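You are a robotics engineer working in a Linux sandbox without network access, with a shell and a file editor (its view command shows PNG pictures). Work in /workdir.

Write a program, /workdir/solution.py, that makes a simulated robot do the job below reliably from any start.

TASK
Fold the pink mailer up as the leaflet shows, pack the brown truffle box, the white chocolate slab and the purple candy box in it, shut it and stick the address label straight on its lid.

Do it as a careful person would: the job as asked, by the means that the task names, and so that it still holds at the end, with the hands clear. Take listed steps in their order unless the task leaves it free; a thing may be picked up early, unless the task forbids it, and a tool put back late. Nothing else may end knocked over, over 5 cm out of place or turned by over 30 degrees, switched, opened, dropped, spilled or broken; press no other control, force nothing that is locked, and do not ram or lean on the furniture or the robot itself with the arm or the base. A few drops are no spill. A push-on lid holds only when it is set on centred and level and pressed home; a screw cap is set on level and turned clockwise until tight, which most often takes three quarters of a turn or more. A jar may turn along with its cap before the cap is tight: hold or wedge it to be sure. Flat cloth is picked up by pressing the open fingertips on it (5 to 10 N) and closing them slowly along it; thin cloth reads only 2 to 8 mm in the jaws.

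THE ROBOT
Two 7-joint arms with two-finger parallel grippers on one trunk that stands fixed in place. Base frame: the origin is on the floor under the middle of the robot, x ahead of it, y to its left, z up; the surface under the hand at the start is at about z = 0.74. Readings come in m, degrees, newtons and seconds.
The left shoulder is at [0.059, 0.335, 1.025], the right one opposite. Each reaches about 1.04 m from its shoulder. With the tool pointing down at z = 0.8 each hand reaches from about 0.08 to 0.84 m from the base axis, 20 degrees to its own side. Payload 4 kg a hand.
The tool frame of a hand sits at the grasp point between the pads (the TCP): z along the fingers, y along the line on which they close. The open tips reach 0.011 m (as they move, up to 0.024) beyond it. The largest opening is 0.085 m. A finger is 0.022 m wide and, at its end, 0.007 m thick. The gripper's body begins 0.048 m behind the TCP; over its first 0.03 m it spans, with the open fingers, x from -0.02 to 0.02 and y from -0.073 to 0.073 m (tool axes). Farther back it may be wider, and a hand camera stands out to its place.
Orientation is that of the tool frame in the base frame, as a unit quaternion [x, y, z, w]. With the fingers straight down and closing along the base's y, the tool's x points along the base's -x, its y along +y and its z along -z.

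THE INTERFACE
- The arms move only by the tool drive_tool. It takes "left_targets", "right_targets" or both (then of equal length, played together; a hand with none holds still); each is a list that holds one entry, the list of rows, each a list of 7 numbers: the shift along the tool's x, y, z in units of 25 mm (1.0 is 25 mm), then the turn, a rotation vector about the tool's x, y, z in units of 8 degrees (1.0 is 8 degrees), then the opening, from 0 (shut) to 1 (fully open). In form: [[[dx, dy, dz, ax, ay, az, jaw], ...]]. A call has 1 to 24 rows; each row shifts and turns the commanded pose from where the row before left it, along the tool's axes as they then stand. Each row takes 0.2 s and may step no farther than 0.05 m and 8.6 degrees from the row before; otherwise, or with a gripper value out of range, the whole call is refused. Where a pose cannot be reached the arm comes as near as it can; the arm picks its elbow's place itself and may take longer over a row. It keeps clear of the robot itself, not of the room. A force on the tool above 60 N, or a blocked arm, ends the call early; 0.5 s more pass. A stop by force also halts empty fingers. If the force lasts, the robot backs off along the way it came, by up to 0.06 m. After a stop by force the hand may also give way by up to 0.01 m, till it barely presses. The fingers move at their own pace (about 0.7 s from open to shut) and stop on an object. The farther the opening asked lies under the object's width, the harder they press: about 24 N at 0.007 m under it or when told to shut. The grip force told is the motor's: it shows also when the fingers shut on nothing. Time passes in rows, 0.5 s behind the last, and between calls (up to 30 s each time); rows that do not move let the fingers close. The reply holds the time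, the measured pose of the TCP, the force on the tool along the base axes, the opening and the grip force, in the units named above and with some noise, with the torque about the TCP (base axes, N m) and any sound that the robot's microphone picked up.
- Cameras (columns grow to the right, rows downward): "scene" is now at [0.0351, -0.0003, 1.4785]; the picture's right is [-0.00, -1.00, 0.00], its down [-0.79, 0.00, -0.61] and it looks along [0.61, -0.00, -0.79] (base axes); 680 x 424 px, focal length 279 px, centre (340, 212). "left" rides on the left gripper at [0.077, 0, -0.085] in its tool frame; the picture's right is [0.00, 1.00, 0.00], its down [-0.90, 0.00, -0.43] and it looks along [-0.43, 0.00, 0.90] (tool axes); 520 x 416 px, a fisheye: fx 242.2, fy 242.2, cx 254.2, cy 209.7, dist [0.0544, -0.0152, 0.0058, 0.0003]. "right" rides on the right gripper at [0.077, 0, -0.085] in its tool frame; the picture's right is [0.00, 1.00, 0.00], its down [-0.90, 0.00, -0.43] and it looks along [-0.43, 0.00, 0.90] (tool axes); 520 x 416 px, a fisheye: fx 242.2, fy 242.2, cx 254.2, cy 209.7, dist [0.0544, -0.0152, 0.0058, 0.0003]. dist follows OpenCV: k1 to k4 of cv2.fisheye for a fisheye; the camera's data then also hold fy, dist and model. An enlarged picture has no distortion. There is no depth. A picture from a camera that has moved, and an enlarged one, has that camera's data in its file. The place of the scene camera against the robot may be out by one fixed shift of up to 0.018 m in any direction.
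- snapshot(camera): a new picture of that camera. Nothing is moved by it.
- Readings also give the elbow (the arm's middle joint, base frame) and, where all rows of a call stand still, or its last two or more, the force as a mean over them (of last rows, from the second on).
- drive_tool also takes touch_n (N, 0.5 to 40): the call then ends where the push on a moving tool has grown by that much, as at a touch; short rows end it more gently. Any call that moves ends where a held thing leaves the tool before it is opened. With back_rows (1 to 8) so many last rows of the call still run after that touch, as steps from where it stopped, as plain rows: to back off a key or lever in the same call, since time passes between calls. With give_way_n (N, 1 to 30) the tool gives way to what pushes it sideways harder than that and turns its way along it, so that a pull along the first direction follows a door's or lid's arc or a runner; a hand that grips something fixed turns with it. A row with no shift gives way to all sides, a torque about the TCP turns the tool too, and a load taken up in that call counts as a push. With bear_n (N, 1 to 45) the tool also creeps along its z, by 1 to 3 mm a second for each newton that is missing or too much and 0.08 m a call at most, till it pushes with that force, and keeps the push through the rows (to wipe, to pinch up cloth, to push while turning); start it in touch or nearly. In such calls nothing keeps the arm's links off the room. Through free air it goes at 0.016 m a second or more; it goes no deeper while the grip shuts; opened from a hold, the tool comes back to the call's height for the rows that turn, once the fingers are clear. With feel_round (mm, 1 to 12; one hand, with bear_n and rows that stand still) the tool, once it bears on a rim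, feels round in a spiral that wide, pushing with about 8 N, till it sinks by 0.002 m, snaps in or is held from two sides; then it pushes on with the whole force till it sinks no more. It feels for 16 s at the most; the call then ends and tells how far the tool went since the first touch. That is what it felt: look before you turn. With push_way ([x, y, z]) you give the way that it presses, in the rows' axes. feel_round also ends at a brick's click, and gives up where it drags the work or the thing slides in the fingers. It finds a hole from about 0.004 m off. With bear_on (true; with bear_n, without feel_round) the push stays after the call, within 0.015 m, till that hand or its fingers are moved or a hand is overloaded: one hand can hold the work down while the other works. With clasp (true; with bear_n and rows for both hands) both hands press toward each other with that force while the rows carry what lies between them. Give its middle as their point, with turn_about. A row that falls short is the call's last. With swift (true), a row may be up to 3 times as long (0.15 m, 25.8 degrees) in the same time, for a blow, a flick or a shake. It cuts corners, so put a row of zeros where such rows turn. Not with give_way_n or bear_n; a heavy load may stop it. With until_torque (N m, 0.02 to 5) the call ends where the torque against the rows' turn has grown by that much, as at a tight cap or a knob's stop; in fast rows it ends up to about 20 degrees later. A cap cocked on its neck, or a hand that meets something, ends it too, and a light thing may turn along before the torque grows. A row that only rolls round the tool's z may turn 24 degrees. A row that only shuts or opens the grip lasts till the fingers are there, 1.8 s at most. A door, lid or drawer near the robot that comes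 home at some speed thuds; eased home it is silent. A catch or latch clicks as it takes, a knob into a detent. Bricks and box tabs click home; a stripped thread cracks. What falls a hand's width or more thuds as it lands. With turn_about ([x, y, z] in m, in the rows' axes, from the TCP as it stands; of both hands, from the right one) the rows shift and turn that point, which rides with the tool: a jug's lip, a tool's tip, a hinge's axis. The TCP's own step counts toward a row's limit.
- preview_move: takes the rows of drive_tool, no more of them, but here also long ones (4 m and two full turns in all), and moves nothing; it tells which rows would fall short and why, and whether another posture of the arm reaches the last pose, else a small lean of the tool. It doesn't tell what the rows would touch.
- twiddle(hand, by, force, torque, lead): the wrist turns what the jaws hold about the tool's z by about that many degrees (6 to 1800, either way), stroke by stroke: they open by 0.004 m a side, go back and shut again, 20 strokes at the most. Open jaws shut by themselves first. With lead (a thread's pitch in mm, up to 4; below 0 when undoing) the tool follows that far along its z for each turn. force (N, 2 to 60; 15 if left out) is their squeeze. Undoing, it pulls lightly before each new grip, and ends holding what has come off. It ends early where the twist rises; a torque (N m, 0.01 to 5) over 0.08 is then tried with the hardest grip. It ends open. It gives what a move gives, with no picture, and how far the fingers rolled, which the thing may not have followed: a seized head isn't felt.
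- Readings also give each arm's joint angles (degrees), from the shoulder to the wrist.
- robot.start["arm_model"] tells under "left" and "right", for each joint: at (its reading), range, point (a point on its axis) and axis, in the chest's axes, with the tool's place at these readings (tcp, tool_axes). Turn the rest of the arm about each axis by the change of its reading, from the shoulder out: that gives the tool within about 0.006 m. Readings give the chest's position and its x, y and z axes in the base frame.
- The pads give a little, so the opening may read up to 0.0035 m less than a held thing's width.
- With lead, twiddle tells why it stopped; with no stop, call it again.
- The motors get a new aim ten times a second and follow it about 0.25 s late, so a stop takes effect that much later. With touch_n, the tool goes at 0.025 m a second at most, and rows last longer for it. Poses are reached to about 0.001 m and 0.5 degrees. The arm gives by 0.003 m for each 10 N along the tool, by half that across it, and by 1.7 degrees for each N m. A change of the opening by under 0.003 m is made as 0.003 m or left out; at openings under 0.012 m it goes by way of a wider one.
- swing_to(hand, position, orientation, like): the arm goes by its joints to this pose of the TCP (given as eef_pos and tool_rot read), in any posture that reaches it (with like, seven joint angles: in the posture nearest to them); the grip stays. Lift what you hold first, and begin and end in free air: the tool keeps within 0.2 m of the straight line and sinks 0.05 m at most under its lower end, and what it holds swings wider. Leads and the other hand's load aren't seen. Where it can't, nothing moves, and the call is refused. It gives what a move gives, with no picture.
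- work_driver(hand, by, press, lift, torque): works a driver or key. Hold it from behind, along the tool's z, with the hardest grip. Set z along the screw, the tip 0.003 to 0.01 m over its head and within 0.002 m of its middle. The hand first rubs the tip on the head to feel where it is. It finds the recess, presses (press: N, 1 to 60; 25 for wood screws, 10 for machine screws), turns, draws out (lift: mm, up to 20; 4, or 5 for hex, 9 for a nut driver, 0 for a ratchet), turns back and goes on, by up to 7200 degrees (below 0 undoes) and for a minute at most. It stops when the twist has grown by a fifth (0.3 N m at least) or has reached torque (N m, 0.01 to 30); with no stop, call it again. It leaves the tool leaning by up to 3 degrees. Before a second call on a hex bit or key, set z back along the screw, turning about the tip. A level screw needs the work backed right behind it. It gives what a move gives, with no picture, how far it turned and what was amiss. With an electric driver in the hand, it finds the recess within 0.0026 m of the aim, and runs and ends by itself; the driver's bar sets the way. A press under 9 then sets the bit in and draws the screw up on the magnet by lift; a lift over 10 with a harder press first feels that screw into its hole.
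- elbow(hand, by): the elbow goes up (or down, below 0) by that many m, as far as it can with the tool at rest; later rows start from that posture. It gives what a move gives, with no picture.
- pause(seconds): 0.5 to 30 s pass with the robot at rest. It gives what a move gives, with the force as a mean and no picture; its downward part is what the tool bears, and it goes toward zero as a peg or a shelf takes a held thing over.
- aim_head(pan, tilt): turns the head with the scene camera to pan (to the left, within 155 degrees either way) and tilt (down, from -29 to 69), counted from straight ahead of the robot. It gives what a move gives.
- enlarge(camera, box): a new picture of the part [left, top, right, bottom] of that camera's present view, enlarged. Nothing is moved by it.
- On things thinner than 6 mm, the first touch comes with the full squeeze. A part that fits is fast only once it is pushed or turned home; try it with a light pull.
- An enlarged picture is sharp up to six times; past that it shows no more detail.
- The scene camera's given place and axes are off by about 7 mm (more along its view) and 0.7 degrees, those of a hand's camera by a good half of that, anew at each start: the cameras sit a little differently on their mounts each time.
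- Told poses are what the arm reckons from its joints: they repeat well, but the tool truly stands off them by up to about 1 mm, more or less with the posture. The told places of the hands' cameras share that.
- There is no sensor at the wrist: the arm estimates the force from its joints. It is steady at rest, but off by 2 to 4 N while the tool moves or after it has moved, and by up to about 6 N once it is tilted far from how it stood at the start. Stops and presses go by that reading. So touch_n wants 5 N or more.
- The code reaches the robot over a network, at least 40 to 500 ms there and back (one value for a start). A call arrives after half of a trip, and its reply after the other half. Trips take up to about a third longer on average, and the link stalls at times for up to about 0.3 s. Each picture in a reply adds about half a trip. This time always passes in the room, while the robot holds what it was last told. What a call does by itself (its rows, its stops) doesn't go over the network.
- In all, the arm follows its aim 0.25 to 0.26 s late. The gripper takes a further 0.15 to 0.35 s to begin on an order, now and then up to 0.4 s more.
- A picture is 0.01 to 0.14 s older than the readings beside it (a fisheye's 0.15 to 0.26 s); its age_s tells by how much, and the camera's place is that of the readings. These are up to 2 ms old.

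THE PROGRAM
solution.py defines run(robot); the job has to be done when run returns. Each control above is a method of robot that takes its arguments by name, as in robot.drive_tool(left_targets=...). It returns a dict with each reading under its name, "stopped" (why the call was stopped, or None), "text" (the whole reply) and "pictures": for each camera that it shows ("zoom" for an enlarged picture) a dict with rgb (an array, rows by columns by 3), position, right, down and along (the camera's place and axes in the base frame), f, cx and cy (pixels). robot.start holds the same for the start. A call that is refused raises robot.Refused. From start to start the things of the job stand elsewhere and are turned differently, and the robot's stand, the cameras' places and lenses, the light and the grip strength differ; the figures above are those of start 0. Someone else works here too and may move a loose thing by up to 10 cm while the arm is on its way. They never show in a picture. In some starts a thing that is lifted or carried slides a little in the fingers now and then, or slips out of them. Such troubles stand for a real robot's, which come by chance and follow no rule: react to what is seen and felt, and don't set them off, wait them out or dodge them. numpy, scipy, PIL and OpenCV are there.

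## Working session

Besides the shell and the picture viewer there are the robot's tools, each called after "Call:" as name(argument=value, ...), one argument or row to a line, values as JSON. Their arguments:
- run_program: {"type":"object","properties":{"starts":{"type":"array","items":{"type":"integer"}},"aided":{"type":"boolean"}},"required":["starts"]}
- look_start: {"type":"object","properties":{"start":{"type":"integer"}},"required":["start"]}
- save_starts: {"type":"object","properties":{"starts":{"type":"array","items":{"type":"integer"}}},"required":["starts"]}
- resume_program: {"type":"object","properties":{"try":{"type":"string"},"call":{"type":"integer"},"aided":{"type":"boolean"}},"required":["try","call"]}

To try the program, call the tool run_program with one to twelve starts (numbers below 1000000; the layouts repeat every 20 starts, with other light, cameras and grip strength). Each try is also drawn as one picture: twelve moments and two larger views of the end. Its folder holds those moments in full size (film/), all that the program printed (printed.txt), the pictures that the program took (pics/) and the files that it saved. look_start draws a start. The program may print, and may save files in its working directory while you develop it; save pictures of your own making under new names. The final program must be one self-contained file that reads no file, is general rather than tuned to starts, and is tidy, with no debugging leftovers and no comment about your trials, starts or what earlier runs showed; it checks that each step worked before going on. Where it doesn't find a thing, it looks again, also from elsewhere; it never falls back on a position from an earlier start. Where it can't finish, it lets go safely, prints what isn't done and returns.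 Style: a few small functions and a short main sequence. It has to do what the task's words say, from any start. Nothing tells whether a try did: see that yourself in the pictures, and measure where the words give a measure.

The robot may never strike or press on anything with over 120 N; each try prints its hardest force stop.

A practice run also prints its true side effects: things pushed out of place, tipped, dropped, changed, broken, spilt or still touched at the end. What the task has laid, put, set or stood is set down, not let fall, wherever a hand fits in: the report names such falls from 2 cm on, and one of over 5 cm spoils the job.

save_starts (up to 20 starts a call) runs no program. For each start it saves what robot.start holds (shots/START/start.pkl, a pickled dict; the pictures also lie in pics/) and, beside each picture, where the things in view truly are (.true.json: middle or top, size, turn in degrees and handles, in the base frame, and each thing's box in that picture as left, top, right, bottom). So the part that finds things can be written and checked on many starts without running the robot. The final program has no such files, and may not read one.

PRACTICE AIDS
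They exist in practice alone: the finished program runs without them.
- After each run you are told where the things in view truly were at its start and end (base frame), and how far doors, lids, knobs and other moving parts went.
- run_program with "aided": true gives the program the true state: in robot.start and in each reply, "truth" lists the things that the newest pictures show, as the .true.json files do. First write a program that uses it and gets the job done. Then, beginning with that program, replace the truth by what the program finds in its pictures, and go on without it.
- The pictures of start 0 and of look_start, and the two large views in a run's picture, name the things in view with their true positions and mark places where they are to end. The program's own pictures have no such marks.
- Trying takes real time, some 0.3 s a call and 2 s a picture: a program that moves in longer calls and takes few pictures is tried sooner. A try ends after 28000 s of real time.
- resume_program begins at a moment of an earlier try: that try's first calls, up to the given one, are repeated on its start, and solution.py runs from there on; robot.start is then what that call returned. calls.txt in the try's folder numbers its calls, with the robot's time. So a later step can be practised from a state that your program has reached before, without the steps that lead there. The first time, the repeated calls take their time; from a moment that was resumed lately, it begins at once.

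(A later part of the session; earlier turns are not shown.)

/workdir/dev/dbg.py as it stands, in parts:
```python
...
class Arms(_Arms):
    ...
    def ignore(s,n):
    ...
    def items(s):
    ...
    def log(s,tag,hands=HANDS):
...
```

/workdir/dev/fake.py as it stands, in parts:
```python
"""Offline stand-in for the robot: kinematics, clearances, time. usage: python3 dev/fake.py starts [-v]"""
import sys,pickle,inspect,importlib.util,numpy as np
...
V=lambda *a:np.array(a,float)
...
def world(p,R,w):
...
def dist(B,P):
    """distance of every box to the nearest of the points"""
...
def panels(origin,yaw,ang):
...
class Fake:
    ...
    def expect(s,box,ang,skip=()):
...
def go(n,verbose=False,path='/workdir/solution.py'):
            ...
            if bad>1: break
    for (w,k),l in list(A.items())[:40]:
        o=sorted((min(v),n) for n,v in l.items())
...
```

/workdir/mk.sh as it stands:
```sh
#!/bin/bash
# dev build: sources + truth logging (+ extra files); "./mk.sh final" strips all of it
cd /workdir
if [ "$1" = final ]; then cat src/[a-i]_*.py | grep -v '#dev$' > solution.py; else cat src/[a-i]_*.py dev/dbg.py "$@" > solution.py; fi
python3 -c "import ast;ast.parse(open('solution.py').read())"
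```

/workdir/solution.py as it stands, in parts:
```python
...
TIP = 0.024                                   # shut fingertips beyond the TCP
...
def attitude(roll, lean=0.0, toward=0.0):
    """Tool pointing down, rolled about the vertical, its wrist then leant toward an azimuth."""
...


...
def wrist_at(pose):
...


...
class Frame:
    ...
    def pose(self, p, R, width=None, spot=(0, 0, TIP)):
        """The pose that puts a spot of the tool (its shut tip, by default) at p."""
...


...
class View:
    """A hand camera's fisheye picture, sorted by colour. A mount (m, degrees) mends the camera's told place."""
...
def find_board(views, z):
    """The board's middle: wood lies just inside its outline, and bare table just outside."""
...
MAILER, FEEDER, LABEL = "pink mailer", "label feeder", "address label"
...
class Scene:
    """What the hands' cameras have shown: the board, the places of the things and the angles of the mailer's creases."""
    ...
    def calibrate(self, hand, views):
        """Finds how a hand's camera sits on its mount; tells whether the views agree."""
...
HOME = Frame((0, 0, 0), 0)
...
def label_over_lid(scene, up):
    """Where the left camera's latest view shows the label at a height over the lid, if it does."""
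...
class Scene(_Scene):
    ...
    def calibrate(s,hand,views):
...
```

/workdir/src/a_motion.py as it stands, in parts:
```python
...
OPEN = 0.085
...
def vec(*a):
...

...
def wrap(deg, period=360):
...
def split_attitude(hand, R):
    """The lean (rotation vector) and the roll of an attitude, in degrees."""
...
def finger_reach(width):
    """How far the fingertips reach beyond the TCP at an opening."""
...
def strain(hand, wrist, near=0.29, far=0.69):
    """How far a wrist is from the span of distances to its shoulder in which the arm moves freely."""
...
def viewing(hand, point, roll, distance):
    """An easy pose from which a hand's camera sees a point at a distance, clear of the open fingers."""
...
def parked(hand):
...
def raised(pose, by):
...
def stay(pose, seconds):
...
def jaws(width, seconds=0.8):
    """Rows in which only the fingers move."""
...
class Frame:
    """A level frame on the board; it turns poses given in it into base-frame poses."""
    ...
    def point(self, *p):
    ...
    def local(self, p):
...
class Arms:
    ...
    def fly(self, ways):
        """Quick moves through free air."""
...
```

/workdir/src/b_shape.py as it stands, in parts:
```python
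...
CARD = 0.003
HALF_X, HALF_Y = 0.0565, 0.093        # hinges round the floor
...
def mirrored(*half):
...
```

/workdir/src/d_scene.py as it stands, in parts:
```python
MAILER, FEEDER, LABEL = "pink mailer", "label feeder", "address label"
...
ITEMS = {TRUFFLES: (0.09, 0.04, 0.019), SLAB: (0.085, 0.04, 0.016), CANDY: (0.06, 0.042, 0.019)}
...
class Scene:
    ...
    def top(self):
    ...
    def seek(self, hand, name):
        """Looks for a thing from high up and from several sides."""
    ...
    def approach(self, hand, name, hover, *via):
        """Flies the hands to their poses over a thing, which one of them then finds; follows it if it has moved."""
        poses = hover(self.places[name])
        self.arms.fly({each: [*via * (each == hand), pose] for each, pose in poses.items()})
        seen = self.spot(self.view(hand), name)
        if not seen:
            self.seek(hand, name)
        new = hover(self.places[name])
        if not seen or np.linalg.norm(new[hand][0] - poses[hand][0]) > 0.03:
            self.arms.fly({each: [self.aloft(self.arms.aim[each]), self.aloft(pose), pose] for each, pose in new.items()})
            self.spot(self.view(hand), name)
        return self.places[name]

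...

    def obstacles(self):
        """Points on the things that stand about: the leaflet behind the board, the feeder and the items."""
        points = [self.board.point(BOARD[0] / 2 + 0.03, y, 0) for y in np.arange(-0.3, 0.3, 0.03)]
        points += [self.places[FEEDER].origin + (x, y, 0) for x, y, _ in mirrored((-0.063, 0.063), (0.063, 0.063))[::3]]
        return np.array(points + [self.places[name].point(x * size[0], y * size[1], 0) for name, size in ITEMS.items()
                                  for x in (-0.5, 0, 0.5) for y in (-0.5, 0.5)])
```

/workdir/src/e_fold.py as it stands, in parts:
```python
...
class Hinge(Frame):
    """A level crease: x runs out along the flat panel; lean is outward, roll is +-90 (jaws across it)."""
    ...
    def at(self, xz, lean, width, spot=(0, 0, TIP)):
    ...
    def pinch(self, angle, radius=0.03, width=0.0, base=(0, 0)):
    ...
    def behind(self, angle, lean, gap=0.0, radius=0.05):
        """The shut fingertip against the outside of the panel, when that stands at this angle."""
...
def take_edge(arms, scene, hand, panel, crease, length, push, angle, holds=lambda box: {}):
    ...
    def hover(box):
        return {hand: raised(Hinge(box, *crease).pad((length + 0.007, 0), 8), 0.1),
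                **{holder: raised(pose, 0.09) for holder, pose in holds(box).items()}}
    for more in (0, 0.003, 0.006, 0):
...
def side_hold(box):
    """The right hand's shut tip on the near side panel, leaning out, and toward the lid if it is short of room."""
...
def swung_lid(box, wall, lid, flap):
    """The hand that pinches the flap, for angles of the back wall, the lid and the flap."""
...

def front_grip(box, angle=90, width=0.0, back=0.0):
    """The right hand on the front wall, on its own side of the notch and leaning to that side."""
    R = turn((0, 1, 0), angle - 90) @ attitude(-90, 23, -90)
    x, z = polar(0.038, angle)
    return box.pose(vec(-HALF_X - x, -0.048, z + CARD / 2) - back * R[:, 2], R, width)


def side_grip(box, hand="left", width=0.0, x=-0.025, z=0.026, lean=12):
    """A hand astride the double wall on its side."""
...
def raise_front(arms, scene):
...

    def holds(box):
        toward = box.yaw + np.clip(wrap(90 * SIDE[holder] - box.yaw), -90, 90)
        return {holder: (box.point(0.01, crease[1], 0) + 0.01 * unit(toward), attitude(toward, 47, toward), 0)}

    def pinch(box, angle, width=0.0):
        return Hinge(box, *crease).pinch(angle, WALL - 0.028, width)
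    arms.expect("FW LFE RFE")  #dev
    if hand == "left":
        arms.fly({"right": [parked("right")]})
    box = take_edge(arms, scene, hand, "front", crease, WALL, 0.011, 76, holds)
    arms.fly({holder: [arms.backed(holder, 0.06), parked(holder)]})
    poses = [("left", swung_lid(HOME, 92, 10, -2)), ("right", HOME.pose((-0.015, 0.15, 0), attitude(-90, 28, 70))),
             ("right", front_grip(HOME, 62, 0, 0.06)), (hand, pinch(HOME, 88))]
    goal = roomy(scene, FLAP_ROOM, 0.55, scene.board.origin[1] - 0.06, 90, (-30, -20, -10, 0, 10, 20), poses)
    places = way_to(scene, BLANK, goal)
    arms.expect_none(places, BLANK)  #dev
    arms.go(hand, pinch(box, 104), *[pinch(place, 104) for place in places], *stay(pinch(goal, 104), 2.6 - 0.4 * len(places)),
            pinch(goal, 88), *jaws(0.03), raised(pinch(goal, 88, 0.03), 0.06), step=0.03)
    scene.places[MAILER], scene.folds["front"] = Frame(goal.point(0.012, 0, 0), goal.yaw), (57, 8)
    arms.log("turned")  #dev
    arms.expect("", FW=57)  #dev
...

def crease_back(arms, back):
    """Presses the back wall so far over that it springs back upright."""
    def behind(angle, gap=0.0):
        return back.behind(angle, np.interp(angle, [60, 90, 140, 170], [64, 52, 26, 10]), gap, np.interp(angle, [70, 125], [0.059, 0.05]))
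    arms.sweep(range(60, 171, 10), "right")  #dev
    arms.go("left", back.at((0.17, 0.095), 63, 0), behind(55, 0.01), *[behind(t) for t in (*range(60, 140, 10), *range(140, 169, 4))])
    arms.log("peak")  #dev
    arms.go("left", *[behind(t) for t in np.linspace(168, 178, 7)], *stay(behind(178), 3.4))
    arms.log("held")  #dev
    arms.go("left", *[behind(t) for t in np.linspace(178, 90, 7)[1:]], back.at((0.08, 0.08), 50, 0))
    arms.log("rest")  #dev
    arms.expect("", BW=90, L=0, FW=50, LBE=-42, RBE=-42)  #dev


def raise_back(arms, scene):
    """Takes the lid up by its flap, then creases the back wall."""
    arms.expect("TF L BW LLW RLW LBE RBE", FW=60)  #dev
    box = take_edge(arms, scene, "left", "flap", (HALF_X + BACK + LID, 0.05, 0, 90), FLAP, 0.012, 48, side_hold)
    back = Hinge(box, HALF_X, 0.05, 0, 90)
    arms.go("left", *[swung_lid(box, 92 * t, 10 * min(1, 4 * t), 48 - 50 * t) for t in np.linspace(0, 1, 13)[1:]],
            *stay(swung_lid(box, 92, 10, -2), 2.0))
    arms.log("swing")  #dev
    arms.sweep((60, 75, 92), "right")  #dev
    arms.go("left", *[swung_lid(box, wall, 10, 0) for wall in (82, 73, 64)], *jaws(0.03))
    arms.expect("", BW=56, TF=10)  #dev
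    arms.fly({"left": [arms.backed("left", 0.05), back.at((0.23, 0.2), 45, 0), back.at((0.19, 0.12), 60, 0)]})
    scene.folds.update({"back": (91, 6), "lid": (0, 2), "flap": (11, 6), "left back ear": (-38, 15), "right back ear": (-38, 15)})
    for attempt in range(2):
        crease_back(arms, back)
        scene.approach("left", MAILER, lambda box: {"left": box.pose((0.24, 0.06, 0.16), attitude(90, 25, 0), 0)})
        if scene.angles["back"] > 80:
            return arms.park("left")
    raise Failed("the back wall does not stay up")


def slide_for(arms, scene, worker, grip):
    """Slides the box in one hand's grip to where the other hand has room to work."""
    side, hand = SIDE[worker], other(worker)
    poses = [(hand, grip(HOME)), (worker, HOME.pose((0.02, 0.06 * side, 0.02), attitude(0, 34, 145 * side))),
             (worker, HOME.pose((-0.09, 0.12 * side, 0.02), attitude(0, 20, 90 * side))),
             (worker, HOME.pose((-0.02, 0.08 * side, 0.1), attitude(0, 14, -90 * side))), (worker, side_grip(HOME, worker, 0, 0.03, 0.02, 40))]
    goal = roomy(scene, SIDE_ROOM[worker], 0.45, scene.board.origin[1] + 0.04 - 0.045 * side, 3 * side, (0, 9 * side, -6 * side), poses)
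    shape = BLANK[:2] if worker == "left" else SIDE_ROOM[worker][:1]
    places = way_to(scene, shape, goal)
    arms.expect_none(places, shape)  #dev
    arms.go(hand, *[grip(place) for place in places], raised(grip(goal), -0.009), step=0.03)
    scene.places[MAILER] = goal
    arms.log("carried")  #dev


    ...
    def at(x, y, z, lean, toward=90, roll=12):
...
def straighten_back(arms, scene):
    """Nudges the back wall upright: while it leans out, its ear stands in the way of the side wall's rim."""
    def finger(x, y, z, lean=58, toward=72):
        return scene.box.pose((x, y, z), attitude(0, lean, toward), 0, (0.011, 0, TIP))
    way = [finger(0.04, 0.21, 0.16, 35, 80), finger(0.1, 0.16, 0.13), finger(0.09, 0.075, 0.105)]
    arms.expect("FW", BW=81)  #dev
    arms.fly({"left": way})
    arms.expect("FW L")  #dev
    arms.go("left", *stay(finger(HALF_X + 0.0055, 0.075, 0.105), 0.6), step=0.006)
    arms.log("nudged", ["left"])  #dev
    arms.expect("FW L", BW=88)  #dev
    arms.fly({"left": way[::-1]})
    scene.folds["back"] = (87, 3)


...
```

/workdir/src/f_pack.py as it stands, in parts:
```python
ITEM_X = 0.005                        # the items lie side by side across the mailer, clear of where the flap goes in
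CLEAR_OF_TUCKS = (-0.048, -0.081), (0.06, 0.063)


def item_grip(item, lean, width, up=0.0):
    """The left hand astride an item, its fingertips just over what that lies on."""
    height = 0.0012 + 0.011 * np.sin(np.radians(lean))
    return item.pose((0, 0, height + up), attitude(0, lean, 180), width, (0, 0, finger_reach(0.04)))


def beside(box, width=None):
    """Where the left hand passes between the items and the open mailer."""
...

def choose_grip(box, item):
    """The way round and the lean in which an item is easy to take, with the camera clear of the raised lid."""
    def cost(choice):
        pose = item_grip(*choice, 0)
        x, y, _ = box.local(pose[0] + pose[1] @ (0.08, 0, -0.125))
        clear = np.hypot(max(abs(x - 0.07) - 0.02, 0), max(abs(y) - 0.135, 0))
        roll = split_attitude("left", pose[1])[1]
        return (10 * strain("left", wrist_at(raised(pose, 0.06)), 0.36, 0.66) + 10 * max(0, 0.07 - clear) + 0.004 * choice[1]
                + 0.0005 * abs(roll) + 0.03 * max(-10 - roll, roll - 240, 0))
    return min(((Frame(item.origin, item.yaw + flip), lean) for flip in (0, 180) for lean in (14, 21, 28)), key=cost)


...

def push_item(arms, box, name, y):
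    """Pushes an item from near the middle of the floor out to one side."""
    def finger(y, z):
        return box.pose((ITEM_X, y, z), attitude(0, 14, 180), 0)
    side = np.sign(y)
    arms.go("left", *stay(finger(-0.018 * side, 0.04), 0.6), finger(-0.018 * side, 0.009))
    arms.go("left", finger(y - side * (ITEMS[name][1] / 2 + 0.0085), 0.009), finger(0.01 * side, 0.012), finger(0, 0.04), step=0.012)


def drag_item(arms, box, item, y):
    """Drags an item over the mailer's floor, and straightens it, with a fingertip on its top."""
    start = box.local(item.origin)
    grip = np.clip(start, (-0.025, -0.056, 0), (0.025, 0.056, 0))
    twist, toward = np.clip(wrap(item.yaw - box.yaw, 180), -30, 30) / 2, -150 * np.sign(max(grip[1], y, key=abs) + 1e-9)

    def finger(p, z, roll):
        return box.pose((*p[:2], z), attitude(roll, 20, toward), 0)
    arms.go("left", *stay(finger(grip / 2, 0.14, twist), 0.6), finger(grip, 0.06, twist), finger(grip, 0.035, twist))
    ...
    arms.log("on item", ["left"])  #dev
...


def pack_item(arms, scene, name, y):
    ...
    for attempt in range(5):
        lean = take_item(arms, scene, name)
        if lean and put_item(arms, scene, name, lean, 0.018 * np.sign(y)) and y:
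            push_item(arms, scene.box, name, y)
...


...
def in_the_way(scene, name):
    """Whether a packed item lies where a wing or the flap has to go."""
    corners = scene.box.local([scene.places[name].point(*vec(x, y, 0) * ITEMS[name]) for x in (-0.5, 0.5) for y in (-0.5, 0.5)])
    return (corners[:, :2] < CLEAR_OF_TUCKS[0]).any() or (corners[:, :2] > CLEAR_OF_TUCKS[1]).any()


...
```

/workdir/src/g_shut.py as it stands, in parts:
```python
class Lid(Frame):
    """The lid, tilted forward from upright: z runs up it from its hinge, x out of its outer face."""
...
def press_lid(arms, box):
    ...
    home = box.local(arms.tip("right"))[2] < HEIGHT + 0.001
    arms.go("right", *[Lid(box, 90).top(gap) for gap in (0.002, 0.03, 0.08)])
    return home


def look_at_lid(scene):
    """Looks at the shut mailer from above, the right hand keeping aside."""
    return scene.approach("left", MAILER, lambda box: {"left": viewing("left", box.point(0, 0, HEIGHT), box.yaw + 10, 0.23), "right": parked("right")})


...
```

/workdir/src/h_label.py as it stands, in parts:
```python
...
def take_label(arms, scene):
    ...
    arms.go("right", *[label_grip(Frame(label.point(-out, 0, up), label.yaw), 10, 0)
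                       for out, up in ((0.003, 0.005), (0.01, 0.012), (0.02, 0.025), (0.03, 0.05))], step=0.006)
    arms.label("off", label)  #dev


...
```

```bash
cd /workdir && python3 - <<'EOF'
p='src/e_fold.py'; s=open(p).read()
s=s.replace("{holder: raised(pose, 0.09) for holder","{holder: raised(pose, 0.035) for holder")
s=s.replace('''    if hand == "left":
        arms.fly({"right": [parked("right")]})
    box = take_edge''','''    box = take_edge''')
s=s.replace("way = [finger(0.04, 0.21, 0.16, 35, 80), finger(0.1, 0.16, 0.13), finger(0.09, 0.075, 0.105)]","way = [finger(0.05, 0.22, 0.15, 35, 80), finger(0.105, 0.18, 0.12), finger(0.095, 0.075, 0.105)]")
open(p,'w').write(s)
p='src/f_pack.py'; s=open(p).read()
s=s.replace('''    start = box.local(item.origin)
    grip = np.clip(start, (-0.025, -0.056, 0), (0.025, 0.056, 0))
    twist, toward = np.clip(wrap(item.yaw - box.yaw, 180), -30, 30) / 2, -150 * np.sign(max(grip[1], y, key=abs) + 1e-9)
''','''    start = box.local(item.origin)
    outmost = vec(start[0], max(start[1], y, key=abs), 0)
    grip = start + np.clip(outmost, (-0.025, -0.05, 0), (0.025, 0.05, 0)) - outmost
    twist, toward = np.clip(wrap(item.yaw - box.yaw, 180), -30, 30) / 2, -np.copysign(150, outmost[1])
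''')
open(p,'w').write(s)
p='dev/fake.py'; s=open(p).read()
s=s.replace("list(A.items())[:40]","list(A.items())[:70]")
open(p,'w').write(s)
EOF
./mk.sh && time python3 dev/fake.py all 2>&1 | cut -c1-170
```

```text
time [404, 412, 411, 402, 409, 413, 413, 413, 409, 410, 412, 406, 415, 408, 405, 409, 404, 405, 407, 398]
raise_front:741/take_edge:683 | hands cam/link -0 [13, 15, 12, 4, 10, 6, 7, 18, 16, 0, 2]
take_edge:684/lift_edge:659 | left low 1 [0, 2, 4, 5, 6, 7, 8, 9, 10, 12, 13, 15, 16, 17, 18]
fold_side:955/fold_ears:864 | left link-LLW 2 ALL
fold_side:958/straighten_back:898 | left link-LLW -7 ALL
shut:1246/press_lid:1225 | left knuckle-LOW 0 ALL
shut:1246/press_lid:1225 | left knuckle-LWT 0 ALL
shut:1246/press_lid:1225 | left j4 margin 3 [2, 0, 14, 19]
fetch_label:1290/take_label:1270 | right tip-label feeder 7 ALL
stick_label:1316 | right tip-RLW 1 ALL
stick_label:1316 | right tip-RWT 2 ALL
stick_label:1316 | right tip-RIW 2 ALL
stick_label:1316 | right tip-ROW 2 ALL
take_edge:684/lift_edge:659 | right low 1 [1, 3, 14, 19, 11]
take_edge:684/lift_edge:659 | right link-BW 1 [1, 19]
fold_box:969/raise_front:753 | hands cam/cam 2 [1]
fold_box:969/raise_front:753 | hands cam/link -0 [1]
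pack_item:1080/take_item:1025 | left j7 margin 0 [19, 2]
fold_box:970/raise_back:778 | arms 90 [11, 3, 14]
sweep60 | arms 90 [11, 3, 14]
sweep75 | arms 90 [11, 3, 14]
sweep92 | arms 90 [11, 3, 14]
shut:1250/look_at_lid:1237 | hands cam/cam -1 [11, 3, 19]
raise_front:741/take_edge:683 | hands cam/cam 6 [12, 13, 16, 8, 4, 10]
fold_box:969/raise_front:747 | card-white chocolate slab 4 [4]
take_edge:685/scoop:671 | left link-brown truffle box 8 [4, 19]
take_edge:685/scoop:671 | left link-white chocolate slab 5 [9, 6]
take_edge:684/lift_edge:659 | left tip-purple candy box 10 [7]
take_edge:685/scoop:671 | left knuckle-purple candy box 2 [7]
stick_label:1307/fetch_label:1294 | right link-label feeder 5 [14, 11]
fold_side:958/straighten_back:896 | left j7 margin 4 [16]
take_edge:684/lift_edge:659 | left link-BW 1 [17]
pack_item:1080/take_item:1027 | left tip-purple candy box -2 [18]
take_edge:685/scoop:671 | left knuckle-brown truffle box 2 [19]
real	2m14.356s
user	4m23.442s
sys	0m0.286s
```

```bash
cd /workdir && sed -n '896,898p;753p;778p;1237p;1294p' solution.py | cut -c1-200; cat > /tmp/t.py <<'EOF'
import sys; sys.path.insert(0,'/workdir/dev')
import fake, numpy as np
exec(open('/workdir/solution.py').read().split('# ---------------- dev')[0])
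P=fake.panels((0,0,0),0,dict(BW=81,FW=89,LOW=52,LIW=18,TF=11,LBE=88,LFE=88))
for bw,x in ((81,.095),(88,.062)):
  P=fake.panels((0,0,0),0,dict(BW=bw,FW=89,LOW=52,LIW=18,TF=11,LBE=88,LFE=88))
  for lean,toward,roll,y,z in ((58,72,0,.075,.105),(58,65,0,.075,.105),(58,65,-10,.075,.105),(58,65,10,.075,.105),(58,60,0,.075,.105),(55,72,0,.075,.095)):
    p,R,_=HOME.pose((x,y,z),attitude(roll,lean,toward),0,(.011,0,TIP)); W=fake.world(p-TIP*R[:,2],R,0)
    print(bw,lean,toward,roll,[(k,W[0][fake.dist(W,P[k]).argmin()],round(fake.dist(W,P[k]).min()*1000-1.5,1)) for k in ('L','LLW','LIW','TF')], wrist_at((p,R)).round(2))
EOF
python3 /tmp/t.py
```

```text
    scene.approach("left", MAILER, lambda box: {"left": viewing("left", box.point(0.1, 0, 0), box.yaw + 90, 0.32),
    arms.go("left", *[swung_lid(box, 92 * t, 10 * min(1, 4 * t), 48 - 50 * t) for t in np.linspace(0, 1, 13)[1:]],
    arms.fly({"left": way})
    arms.expect("FW L")  #dev
    arms.go("left", *stay(finger(HALF_X + 0.0055, 0.075, 0.105), 0.6), step=0.006)
    return scene.approach("left", MAILER, lambda box: {"left": viewing("left", box.point(0, 0, HEIGHT), box.yaw + 10, 0.23), "right": parked("right")})
        arms.go("right", label_grip(goal, 10, 0, 0, HOVER + 0.015), *stay(label_grip(goal, 10, 0, 0, HOVER), 0.6), step=0.03)
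81 58 72 0 [('L', 'tip', np.float64(20.5)), ('LLW', 'link', np.float64(19.0)), ('LIW', 'link', np.float64(48.9)), ('TF', 'link', np.float64(33.2))] [0.19 0.34 0.28]
81 58 65 0 [('L', 'tip', np.float64(20.2)), ('LLW', 'tip', np.float64(20.3)), ('LIW', 'link', np.float64(53.1)), ('TF', 'knuckle', np.float64(36.6))] [0.22 0.33 0.28]
81 58 65 -10 [('L', 'tip', np.float64(20.2)), ('LLW', 'tip', np.float64(21.3)), ('LIW', 'cam', np.float64(58.3)), ('TF', 'link', np.float64(33.0))] [0.22 0.33 0.28]
81 58 65 10 [('L', 'tip', np.float64(19.1)), ('LLW', 'tip', np.float64(19.3)), ('LIW', 'link', np.float64(46.7)), ('TF', 'knuckle', np.float64(40.7))] [0.22 0.33 0.28]
81 58 60 0 [('L', 'tip', np.float64(20.0)), ('LLW', 'tip', np.float64(20.1)), ('LIW', 'link', np.float64(56.1)), ('TF', 'knuckle', np.float64(39.0))] [0.25 0.32 0.28]
81 55 72 0 [('L', 'tip', np.float64(22.1)), ('LLW', 'link', np.float64(20.1)), ('LIW', 'cam', np.float64(48.4)), ('TF', 'link', np.float64(34.0))] [0.19 0.33 0.28]
88 58 72 0 [('L', 'tip', np.float64(0.9)), ('LLW', 'tip', np.float64(0.6)), ('LIW', 'link', np.float64(16.1)), ('TF', 'link', np.float64(25.8))] [0.16 0.34 0.28]
88 58 65 0 [('L', 'tip', np.float64(1.1)), ('LLW', 'tip', np.float64(0.6)), ('LIW', 'link', np.float64(20.5)), ('TF', 'link', np.float64(28.6))] [0.19 0.33 0.28]
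88 58 65 -10 [('L', 'tip', np.float64(0.3)), ('LLW', 'tip', np.float64(1.7)), ('LIW', 'link', np.float64(27.3)), ('TF', 'link', np.float64(25.1))] [0.19 0.33 0.28]
88 58 65 10 [('L', 'tip', np.float64(0.7)), ('LLW', 'tip', np.float64(-0.5)), ('LIW', 'link', np.float64(13.8)), ('TF', 'link', np.float64(33.2))] [0.19 0.33 0.28]
88 58 60 0 [('L', 'tip', np.float64(1.2)), ('LLW', 'tip', np.float64(0.6)), ('LIW', 'link', np.float64(23.8)), ('TF', 'link', np.float64(31.0))] [0.21 0.32 0.28]
88 55 72 0 [('L', 'tip', np.float64(1.2)), ('LLW', 'tip', np.float64(1.1)), ('LIW', 'link', np.float64(16.0)), ('TF', 'link', np.float64(25.9))] [0.16 0.33 0.28]
```

```bash
cd /workdir && python3 - <<'EOF'
p='src/e_fold.py'; s=open(p).read()
s=s.replace("def finger(x, y, z, lean=58, toward=72)","def finger(x, y, z, lean=58, toward=68)")
s=s.replace('''    arms.expect("FW L")  #dev
    arms.go("left", *stay(finger''','''    arms.expect("FW L LLW")  #dev
    arms.go("left", *stay(finger''')
s=s.replace('''    arms.expect("FW L", BW=88)  #dev''','''    arms.expect("FW L LLW", BW=88)  #dev''')
s=s.replace('''    scene.approach("left", MAILER, lambda box: {"left": viewing("left", box.point(0.1, 0, 0), box.yaw + 90, 0.32),
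                                                "right": raised(side_hold(box)["right"], 0.1) if hand == "left" else parked("right")})
''','''    arms.fly({"right": [parked("right")]})
    scene.approach("left", MAILER, lambda box: {"left": viewing("left", box.point(0.1, 0, 0), box.yaw + 90, 0.32)})
''')
open(p,'w').write(s)
p='src/d_scene.py'; s=open(p).read()
s=s.replace('''                    self.seek(hand, name)

    def obstacles''','''                    self.seek(hand, name)
        self.arms.fly({"right": [parked("right")]})

    def obstacles''')
s=s.replace('''        return np.array(points + [self.places[name].point(x * size[0], y * size[1], 0) for name, size in ITEMS.items()
                                  for x in (-0.5, 0, 0.5) for y in (-0.5, 0.5)])
''','''        return np.vstack([points, *[self.footprint(name)[::2] for name in ITEMS]])
''')
s=s.replace('''    def obstacles''','''    def footprint(self, name):
        """Points along the edges of an item."""
        x, y, _ = vec(*ITEMS[name]) / 2
        return self.places[name].origin + mirrored((-x, y), (x, y)) @ self.places[name].R.T

    def obstacles''')
open(p,'w').write(s)
p='src/g_shut.py'; s=open(p).read()
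s=s.replace('''    arms.go("right", *[Lid(box, 90).top(gap) for gap in (0.002, 0.03, 0.08)])
''','''    arms.go("right", *[Lid(box, 90).top(gap) for gap in (0.002, 0.03, 0.08)])
    arms.fly({"right": [parked("right")]})
''')
s=s.replace('''    """Looks at the shut mailer from above, the right hand keeping aside."""
''','').replace('''box.yaw + 10, 0.23), "right": parked("right")})''','''box.yaw + 10, 0.23)})''')
open(p,'w').write(s)
p='src/h_label.py'; s=open(p).read()
s=s.replace("(0.02, 0.025), (0.03, 0.05))]","(0.02, 0.025), (0.03, 0.06))]").replace("HOVER + 0.015","HOVER + 0.03")
open(p,'w').write(s)
p='src/f_pack.py'; s=open(p).read()
s=s.replace('''def item_grip(item, lean, width, up=0.0):
    """The left hand astride an item, its fingertips just over what that lies on."""
    height = 0.0012 + 0.011 * np.sin(np.radians(lean))
    return item.pose((0, 0, height + up), attitude(0, lean, 180), width, (0, 0, finger_reach(0.04)))
''','''def item_grip(item, grip, width, up=0.0):
    """The left hand astride an item, its fingertips just over what that lies on."""
    lean, along = grip
    return item.pose((along, 0, 0.0012 + 0.011 * np.sin(np.radians(lean)) + up), attitude(0, lean, 180), width, (0, 0, finger_reach(0.04)))
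''')
s=s.replace('''CLEAR_OF_TUCKS = (-0.048, -0.081), (0.06, 0.063)
''','''CLEAR_OF_TUCKS = (-0.048, -0.081), (0.06, 0.063)
GRIPS = [(14, 0), (21, 0), (28, 0), (14, 0.012), (21, 0.012), (28, 0.012), (14, -0.012), (21, -0.012)]  # lean, shift along the item
''')
i=s.index('def choose_grip'); j=s.index('def push_item')
s=s[:i]+'''def choose_grip(scene, name):
    """The way round and the grip in which an item is easy to take, clear of the raised lid and of the other items."""
    item, others = scene.places[name], np.vstack([scene.footprint(each) for each in ITEMS if each != name])

    def cost(choice):
        place, (lean, along) = choice
        pose = item_grip(*choice, 0)
        x, y, _ = scene.box.local(pose[0] + pose[1] @ (0.08, 0, -0.125))
        from_lid = np.hypot(max(abs(x - 0.07) - 0.02, 0), max(abs(y) - 0.135, 0))
        from_others = (abs(place.local(others)[:, :2] - (along - 0.003, 0)) - (0.015, 0.04)).max(axis=1).min()
        roll = split_attitude("left", pose[1])[1]
        return (10 * strain("left", wrist_at(raised(pose, 0.06)), 0.36, 0.66) + 10 * max(0, 0.07 - from_lid) + 40 * max(0, 0.004 - from_others)
                + 0.004 * lean + 5 * abs(along) + 0.0005 * abs(roll) + 0.03 * max(-5 - roll, roll - 230, 0))
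    return min(((Frame(item.origin, item.yaw + flip), grip) for flip in (0, 180) for grip in GRIPS), key=cost)


def take_item(arms, scene, name):
    """Picks an item up across its width; gives the grip if it holds it."""
    width = ITEMS[name][1]
    scene.places[name], grip = choose_grip(scene, name)
    arms.expect("")  #dev
    item = scene.approach("left", name, lambda item: {"left": item_grip(item, grip, OPEN, 0.12)}, beside(scene.box, OPEN))
    arms.ignore(name)  #dev
    if arms.go("left", item_grip(item, grip, width + 0.013, 0.028)) and arms.go("left", item_grip(item, grip, None), touch_n=10):
        arms.go("left", *jaws(width - 0.008, 1.0))
        arms.log("took", ["left"])  #dev
        if arms.holds("left", width) and arms.go("left", *[item_grip(item, grip, None, up) for up in (0.005, 0.02, 0.12)], carrying=True):
            return grip
    arms.go("left", *jaws(width + 0.013, 0.4), item_grip(item, grip, None, 0.12))


def put_item(arms, scene, name, grip, y):
    """Sets the held item down on the mailer's floor; tells whether it was held all the way."""
    width = ITEMS[name][1]
    if not arms.go("left", beside(scene.box), carrying=True):
        return False
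    box = scene.approach("left", MAILER, lambda box: {"left": beside(box)})
    spot = Frame(box.point(ITEM_X, y, CARD), box.yaw)
    way = [box.pose((-0.02, 0.1, 0.13), attitude(0, grip[0], 180)), *[item_grip(spot, grip, None, up) for up in (0.09, 0.05, 0.025)]]
    if not (arms.holds("left", width) and arms.go("left", *way, carrying=True)):
        return False
    arms.go("left", item_grip(spot, grip, None, -0.001), touch_n=8, carrying=True)
    arms.log("set", ["left"])  #dev
    held = arms.holds("left", width)
    arms.go("left", *jaws(width + 0.007), item_grip(spot, grip, None, 0.035))
    return held


'''+s[j:]
s=s.replace('''        lean = take_item(arms, scene, name)
        if lean and put_item(arms, scene, name, lean, 0.018''','''        grip = take_item(arms, scene, name)
        if grip and put_item(arms, scene, name, grip, 0.018''')
s=s.replace('''    corners = scene.box.local([scene.places[name].point(*vec(x, y, 0) * ITEMS[name]) for x in (-0.5, 0.5) for y in (-0.5, 0.5)])
    return (corners[:, :2] < CLEAR_OF_TUCKS[0]).any() or (corners[:, :2] > CLEAR_OF_TUCKS[1]).any()
''','''    edges = scene.box.local(scene.footprint(name))[:, :2]
    return (edges < CLEAR_OF_TUCKS[0]).any() or (edges > CLEAR_OF_TUCKS[1]).any()
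''')
open(p,'w').write(s)
EOF
./mk.sh && time python3 dev/fake.py 0,1,2,3,11,14,18,19,13,7 2>&1 | cut -c1-170
```

```text
time [409, 418, 416, 407, 411, 411, 412, 404, 414, 416]
take_edge:689/lift_edge:664 | left low 1 [0, 2, 7, 13, 18]
fold_side:960/fold_ears:869 | left link-LLW 2 ALL
shut:1256/press_lid:1235 | left knuckle-LOW 0 ALL
shut:1256/press_lid:1235 | left knuckle-LWT 0 ALL
shut:1256/press_lid:1235 | left j4 margin 3 [2, 0, 14, 19]
fetch_label:1300/take_label:1280 | right tip-label feeder 8 ALL
stick_label:1326 | right tip-RLW 1 ALL
stick_label:1326 | right tip-RWT 2 ALL
stick_label:1326 | right tip-RIW 2 ALL
stick_label:1326 | right tip-ROW 2 ALL
take_edge:689/lift_edge:664 | right low 1 [1, 19, 3, 11, 14]
take_edge:689/lift_edge:664 | right link-BW 1 [1, 19]
pack_item:1090/take_item:1035 | left j7 margin 0 [19, 2]
fold_box:975/raise_back:783 | arms 98 [11, 3, 14]
sweep60 | arms 98 [11, 3, 14]
sweep75 | arms 98 [11, 3, 14]
sweep92 | arms 98 [11, 3, 14]
pack_item:1090/take_item:1037 | left tip-purple candy box 3 [18]
take_edge:689/lift_edge:664 | left tip-brown truffle box 10 [19]
take_edge:690/scoop:676 | left tip-brown truffle box 9 [19]
fold_box:975/raise_back:789 | left IK -87 [19]
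fold_box:975/raise_back:789 | left j4 margin 0 [19]
fold_box:975/raise_back:789 | left j4 2 [19]
raise_back:792/crease_back:769 | left j4 margin 2 [19]
raise_back:792/crease_back:769 | left j4 4 [19]
real	1m12.516s
user	2m20.716s
sys	0m0.267s
```

```bash
cd /workdir && python3 dev/fake.py 19 -v 2>&1 | grep -E "^way|raise_back|crease_back|raise_front" | cut -c1-170 | head -30; sed -n '789p' solution.py; grep -n "6[0-9]\.\|7[0-9]\." runs/040_start19/joints.txt | head -8
```

```text
9 30 raise_front:746/take_edge:688 {'left': [-3, 50, -51, 83, 39, 59, 96], 'right': [-20, 71, -53, 80, 3, 37, 85]}
13 40 fold_box:974/raise_front:747 {'right': [-26, 26, -26, 85, 12, 71, 43]}
way [(0.587, -0.039, -48), (0.57, -0.14, 60)]
14 46 fold_box:974/raise_front:753 {'left': [30, 64, -28, 51, 12, 65, -18]}
15 48 fold_box:974/raise_front:753 {'left': [44, 64, -19, 35, 19, 84, -25]}
16 49 fold_box:974/raise_front:758 {'right': [-26, 26, -26, 85, 12, 71, 43]}
17 51 fold_box:974/raise_front:759 {'left': [24, 45, -23, 56, 17, 74, -13]}
18 53 raise_back:781/take_edge:688 {'left': [6, 58, -25, 49, 13, 77, 7], 'right': [33, 43, -29, 111, 65, 52, 43]}
22 66 fold_box:975/raise_back:783 {'left': [40, 54, -18, 37, 24, 94, -20]}
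23 69 fold_box:975/raise_back:787 {'left': [13, 52, -30, 47, 7, 84, -3]}
24 71 fold_box:975/raise_back:789 {'left': [-1, 91, -47, 2, -9, 117, 17]}
25 76 raise_back:792/crease_back:769 {'left': [26, 61, -24, 61, 11, 59, -14]}
26 82 raise_back:792/crease_back:771 {'left': [27, 61, -23, 61, 12, 59, -14]}
27 85 raise_back:792/crease_back:773 {'left': [-5, 75, -45, 46, -5, 81, 16]}
28 86 fold_box:975/raise_back:793 {'left': [-2, 61, -36, 41, 6, 89, 10]}
way [(0.561, -0.129, 49), (0.5, -0.125, 3)]
way [(0.5, -0.08, 0), (0.5, -0.035, -3)]
way [(0.47, -0.12, 0)]
fold_box:975/raise_back:789 | left IK -87 ALL
fold_box:975/raise_back:789 | left j4 margin 0 ALL
fold_box:975/raise_back:789 | left j4 2 ALL
raise_back:792/crease_back:769 | left j4 margin 2 ALL
raise_back:792/crease_back:769 | left j4 4 ALL
    arms.fly({"left": [arms.backed("left", 0.05), back.at((0.23, 0.2), 45, 0), back.at((0.19, 0.12), 60, 0)]})
20:61.4 [49, 50, 1, 44, 9, 89, -17] [37, 45, -28, 117, 72, 49, 30]
21:65.4 [22, 46, -10, 55, -9, 80, 4] [37, 45, -28, 117, 72, 49, 29]
22:67.7 [-5, 81, -25, 31, -31, 101, 28] [37, 45, -28, 117, 72, 49, 29]
23:72.4 [39, 55, 0, 66, -12, 58, -1] [37, 45, -27, 117, 72, 49, 29]
24:77.8 [40, 56, 0, 67, -12, 56, -2] [37, 45, -27, 117, 72, 49, 29]
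53:161.4 [38, 45, -16, 92, 32, 41, 105] [-32, 49, -53, 115, 28, 30, 60]
54:163.8 [38, 45, -16, 92, 32, 41, 105] [-41, 43, -63, 111, 22, 44, 65]
55:165.7 [38, 45, -16, 92, 32, 41, 105] [-58, 68, -96, 106, 56, 73, 116]
```

```bash
cd /workdir && python3 - <<'EOF'
p='src/e_fold.py'; s=open(p).read()
s=s.replace('''back.at((0.23, 0.2), 45, 0), back.at((0.19, 0.12), 60, 0)]})''','''back.at((0.23, 0.2), 45, 0), behind_lid(box)]})''')
s=s.replace('''def front_grip(box''','''def behind_lid(box):
    return Hinge(box, HALF_X, 0.05, 0, 90).at((0.17, 0.095), 63, 0)


def front_grip(box''')
s=s.replace('''def crease_back(arms, back):
    """Presses the back wall so far over that it springs back upright."""
''','''def crease_back(arms, box):
    """Presses the back wall so far over that it springs back upright."""
    back = Hinge(box, HALF_X, 0.05, 0, 90)

''')
s=s.replace('''arms.go("left", back.at((0.17, 0.095), 63, 0), behind(55''','''arms.go("left", behind_lid(box), behind(55''')
s=s.replace('''    back = Hinge(box, HALF_X, 0.05, 0, 90)
    arms.go("left", *[swung_lid''','''    arms.go("left", *[swung_lid''')
s=s.replace('''back.at((0.23, 0.2), 45, 0), behind_lid(box)]''','''box.pose((0.286, 0.05, 0.2), attitude(90, 45), 0), behind_lid(box)]''')
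s=s.replace("crease_back(arms, back)","crease_back(arms, box)")
s=s.replace('''    poses = [("left", swung_lid(HOME, 92, 10, -2)), ("right", HOME.pose((-0.015, 0.15, 0), attitude(-90, 28, 70))),
             ("right", front_grip(HOME, 62, 0, 0.06)), (hand, pinch(HOME, 88))]''','''    poses = [("left", swung_lid(HOME, 92, 10, -2)), ("left", behind_lid(HOME)), (hand, pinch(HOME, 88)),
             ("right", HOME.pose((-0.015, 0.15, 0), attitude(-90, 28, 70))), ("right", front_grip(HOME, 62, 0, 0.06))]''')
s=s.replace('''        scene.approach("left", MAILER, lambda box: {"left": box.pose((0.24, 0.06, 0.16), attitude(90, 25, 0), 0)})
''','''        box = scene.approach("left", MAILER, lambda box: {"left": box.pose((0.24, 0.06, 0.16), attitude(90, 25, 0), 0)})
''')
open(p,'w').write(s)
EOF
./mk.sh && time python3 dev/fake.py all 2>&1 | cut -c1-170
```

```text
time [409, 418, 416, 407, 414, 419, 419, 417, 415, 416, 417, 411, 421, 414, 411, 414, 410, 410, 412, 404]
take_edge:689/lift_edge:664 | left low 1 [0, 2, 4, 5, 6, 7, 8, 9, 10, 12, 13, 15, 16, 17, 18]
fold_side:965/fold_ears:874 | left link-LLW 2 ALL
shut:1261/press_lid:1240 | left knuckle-LOW 0 ALL
shut:1261/press_lid:1240 | left knuckle-LWT 0 ALL
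shut:1261/press_lid:1240 | left j4 margin 3 [2, 0, 14, 19, 16]
fetch_label:1305/take_label:1285 | right tip-label feeder 7 ALL
stick_label:1331 | right tip-RLW 1 ALL
stick_label:1331 | right tip-RWT 2 ALL
stick_label:1331 | right tip-RIW 2 ALL
stick_label:1331 | right tip-ROW 2 ALL
take_edge:689/lift_edge:664 | right low 1 [1, 19, 3, 11, 14]
take_edge:689/lift_edge:664 | right link-BW 1 [1, 19]
pack_item:1095/take_item:1040 | left j7 margin 0 [19, 2]
fold_box:980/raise_back:788 | arms 98 [11, 3, 14]
sweep60 | arms 98 [11, 3, 14]
sweep75 | arms 98 [11, 3, 14]
sweep92 | arms 98 [11, 3, 14]
take_edge:690/scoop:676 | left link-brown truffle box 8 [4, 19]
take_edge:690/scoop:676 | left link-white chocolate slab 5 [9, 6]
fold_side:968/straighten_back:906 | left IK -33 [16]
fold_side:968/straighten_back:906 | left j4 margin 0 [16]
fold_side:968/straighten_back:906 | left j4 2 [16]
take_edge:689/lift_edge:664 | left link-BW 1 [17]
pack_item:1095/take_item:1042 | left tip-purple candy box 3 [18]
take_edge:690/scoop:676 | left knuckle-brown truffle box 2 [19]
real	2m25.983s
user	4m45.287s
sys	0m0.344s
```

```bash
cd /workdir && python3 - <<'EOF'
p='src/e_fold.py'; s=open(p).read()
s=s.replace("def finger(x, y, z, lean=58, toward=68)","def finger(x, y, z, lean=56, toward=72)")
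s=s.replace('''(worker, side_grip(HOME, worker, 0, 0.03, 0.02, 40))]
''','''(worker, side_grip(HOME, worker, 0, 0.03, 0.02, 40)),
             *[("left", HOME.pose((0.115, 0.18, 0.12), attitude(0, 56, 72)))] * (worker == "left")]
''')
open(p,'w').write(s)
EOF
./mk.sh; python3 dev/fake.py 16,0 | grep -E "straighten|IK|side"; cat > /tmp/t.py <<'EOF'
import pickle,time
exec(open('/workdir/solution.py').read().split('# ---------------- dev')[0])
def load(run,tag): return pickle.load(open(f'/workdir/runs/{run}/view_{tag}.pkl','rb'))
class A:
    def label(s,*a): print(a[0],a[1].origin,a[1].yaw)
    def out(s,*a): print(*a)
sc=Scene(A()); V=[View(load('040_start11',t)['pic'],sc.mounts['left']) for t in ('wide','blank')]
sc.board=find_board(V[:1],sc.top); t0=time.time(); print(sc.spot(V[0],MAILER),sc.box.origin,sc.box.yaw,time.time()-t0); print(sc.calibrate('left',V),sc.box.origin)
for n in (*ITEMS,FEEDER): print(n,[sc.spot(v,n) for v in V],sc.places[n].origin if n in sc.places else None)
print(sc.obstacles().shape)
d=load('042_start11','label'); print(sc.spot(View(d['pic'],np.zeros(6)),LABEL),sc.places[LABEL].origin,sc.places[LABEL].yaw,d['T'][LABEL])
d=load('044_start11','labelled'); sc.latest=View(d['pic'],sc.mounts['left']); m=d['T'][MAILER]; sc.places[MAILER]=Frame((*m['centre'][:2],.748),m['yaw']+90)
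label_over_lid(sc,-0.002); print(d['T'][LABEL])
EOF
python3 /tmp/t.py
```

```text
fold_side:966/fold_ears:875 | left link-LLW 2 ALL
fold_side:972/roll_side:920 | left link-white chocolate slab 10 [16]
True [ 0.42463129 -0.13572741  0.748     ] 40.14869830329573 0.3490438461303711
mount left [ 0.01210335 -1.59459634 -1.96705596  0.1215193   0.53689797  0.18258385] 0.9882154882154882
True [ 0.4271051  -0.14028659  0.748     ]
brown truffle box [True, True] [0.44442474 0.26621349 0.748     ]
white chocolate slab [True, True] [0.29411106 0.26037629 0.748     ]
purple candy box [True, False] [0.59650998 0.16097627 0.748     ]
label feeder [True, False] [ 0.47537762 -0.44277267  0.748     ]
(114, 3)
True [ 0.4116676  -0.43893387  0.8235    ] -0.46783356316377933 {'name': 'address label', 'centre': [0.414, -0.439, 0.823], 'size': [0.07, 0.05, 0.0], 'yaw': -90.0, 'tilt': 0, 'foot_top_z': [0.823, 0.824]}
seen 0.004 [ 0.48098315 -0.13020679  0.8128    ] 5.503919701654681
{'name': 'address label', 'centre': [0.48, -0.132, 0.812], 'size': [0.07, 0.05, 0.0], 'yaw': -85.0, 'tilt': 2, 'foot_top_z': [0.811, 0.814]}
```

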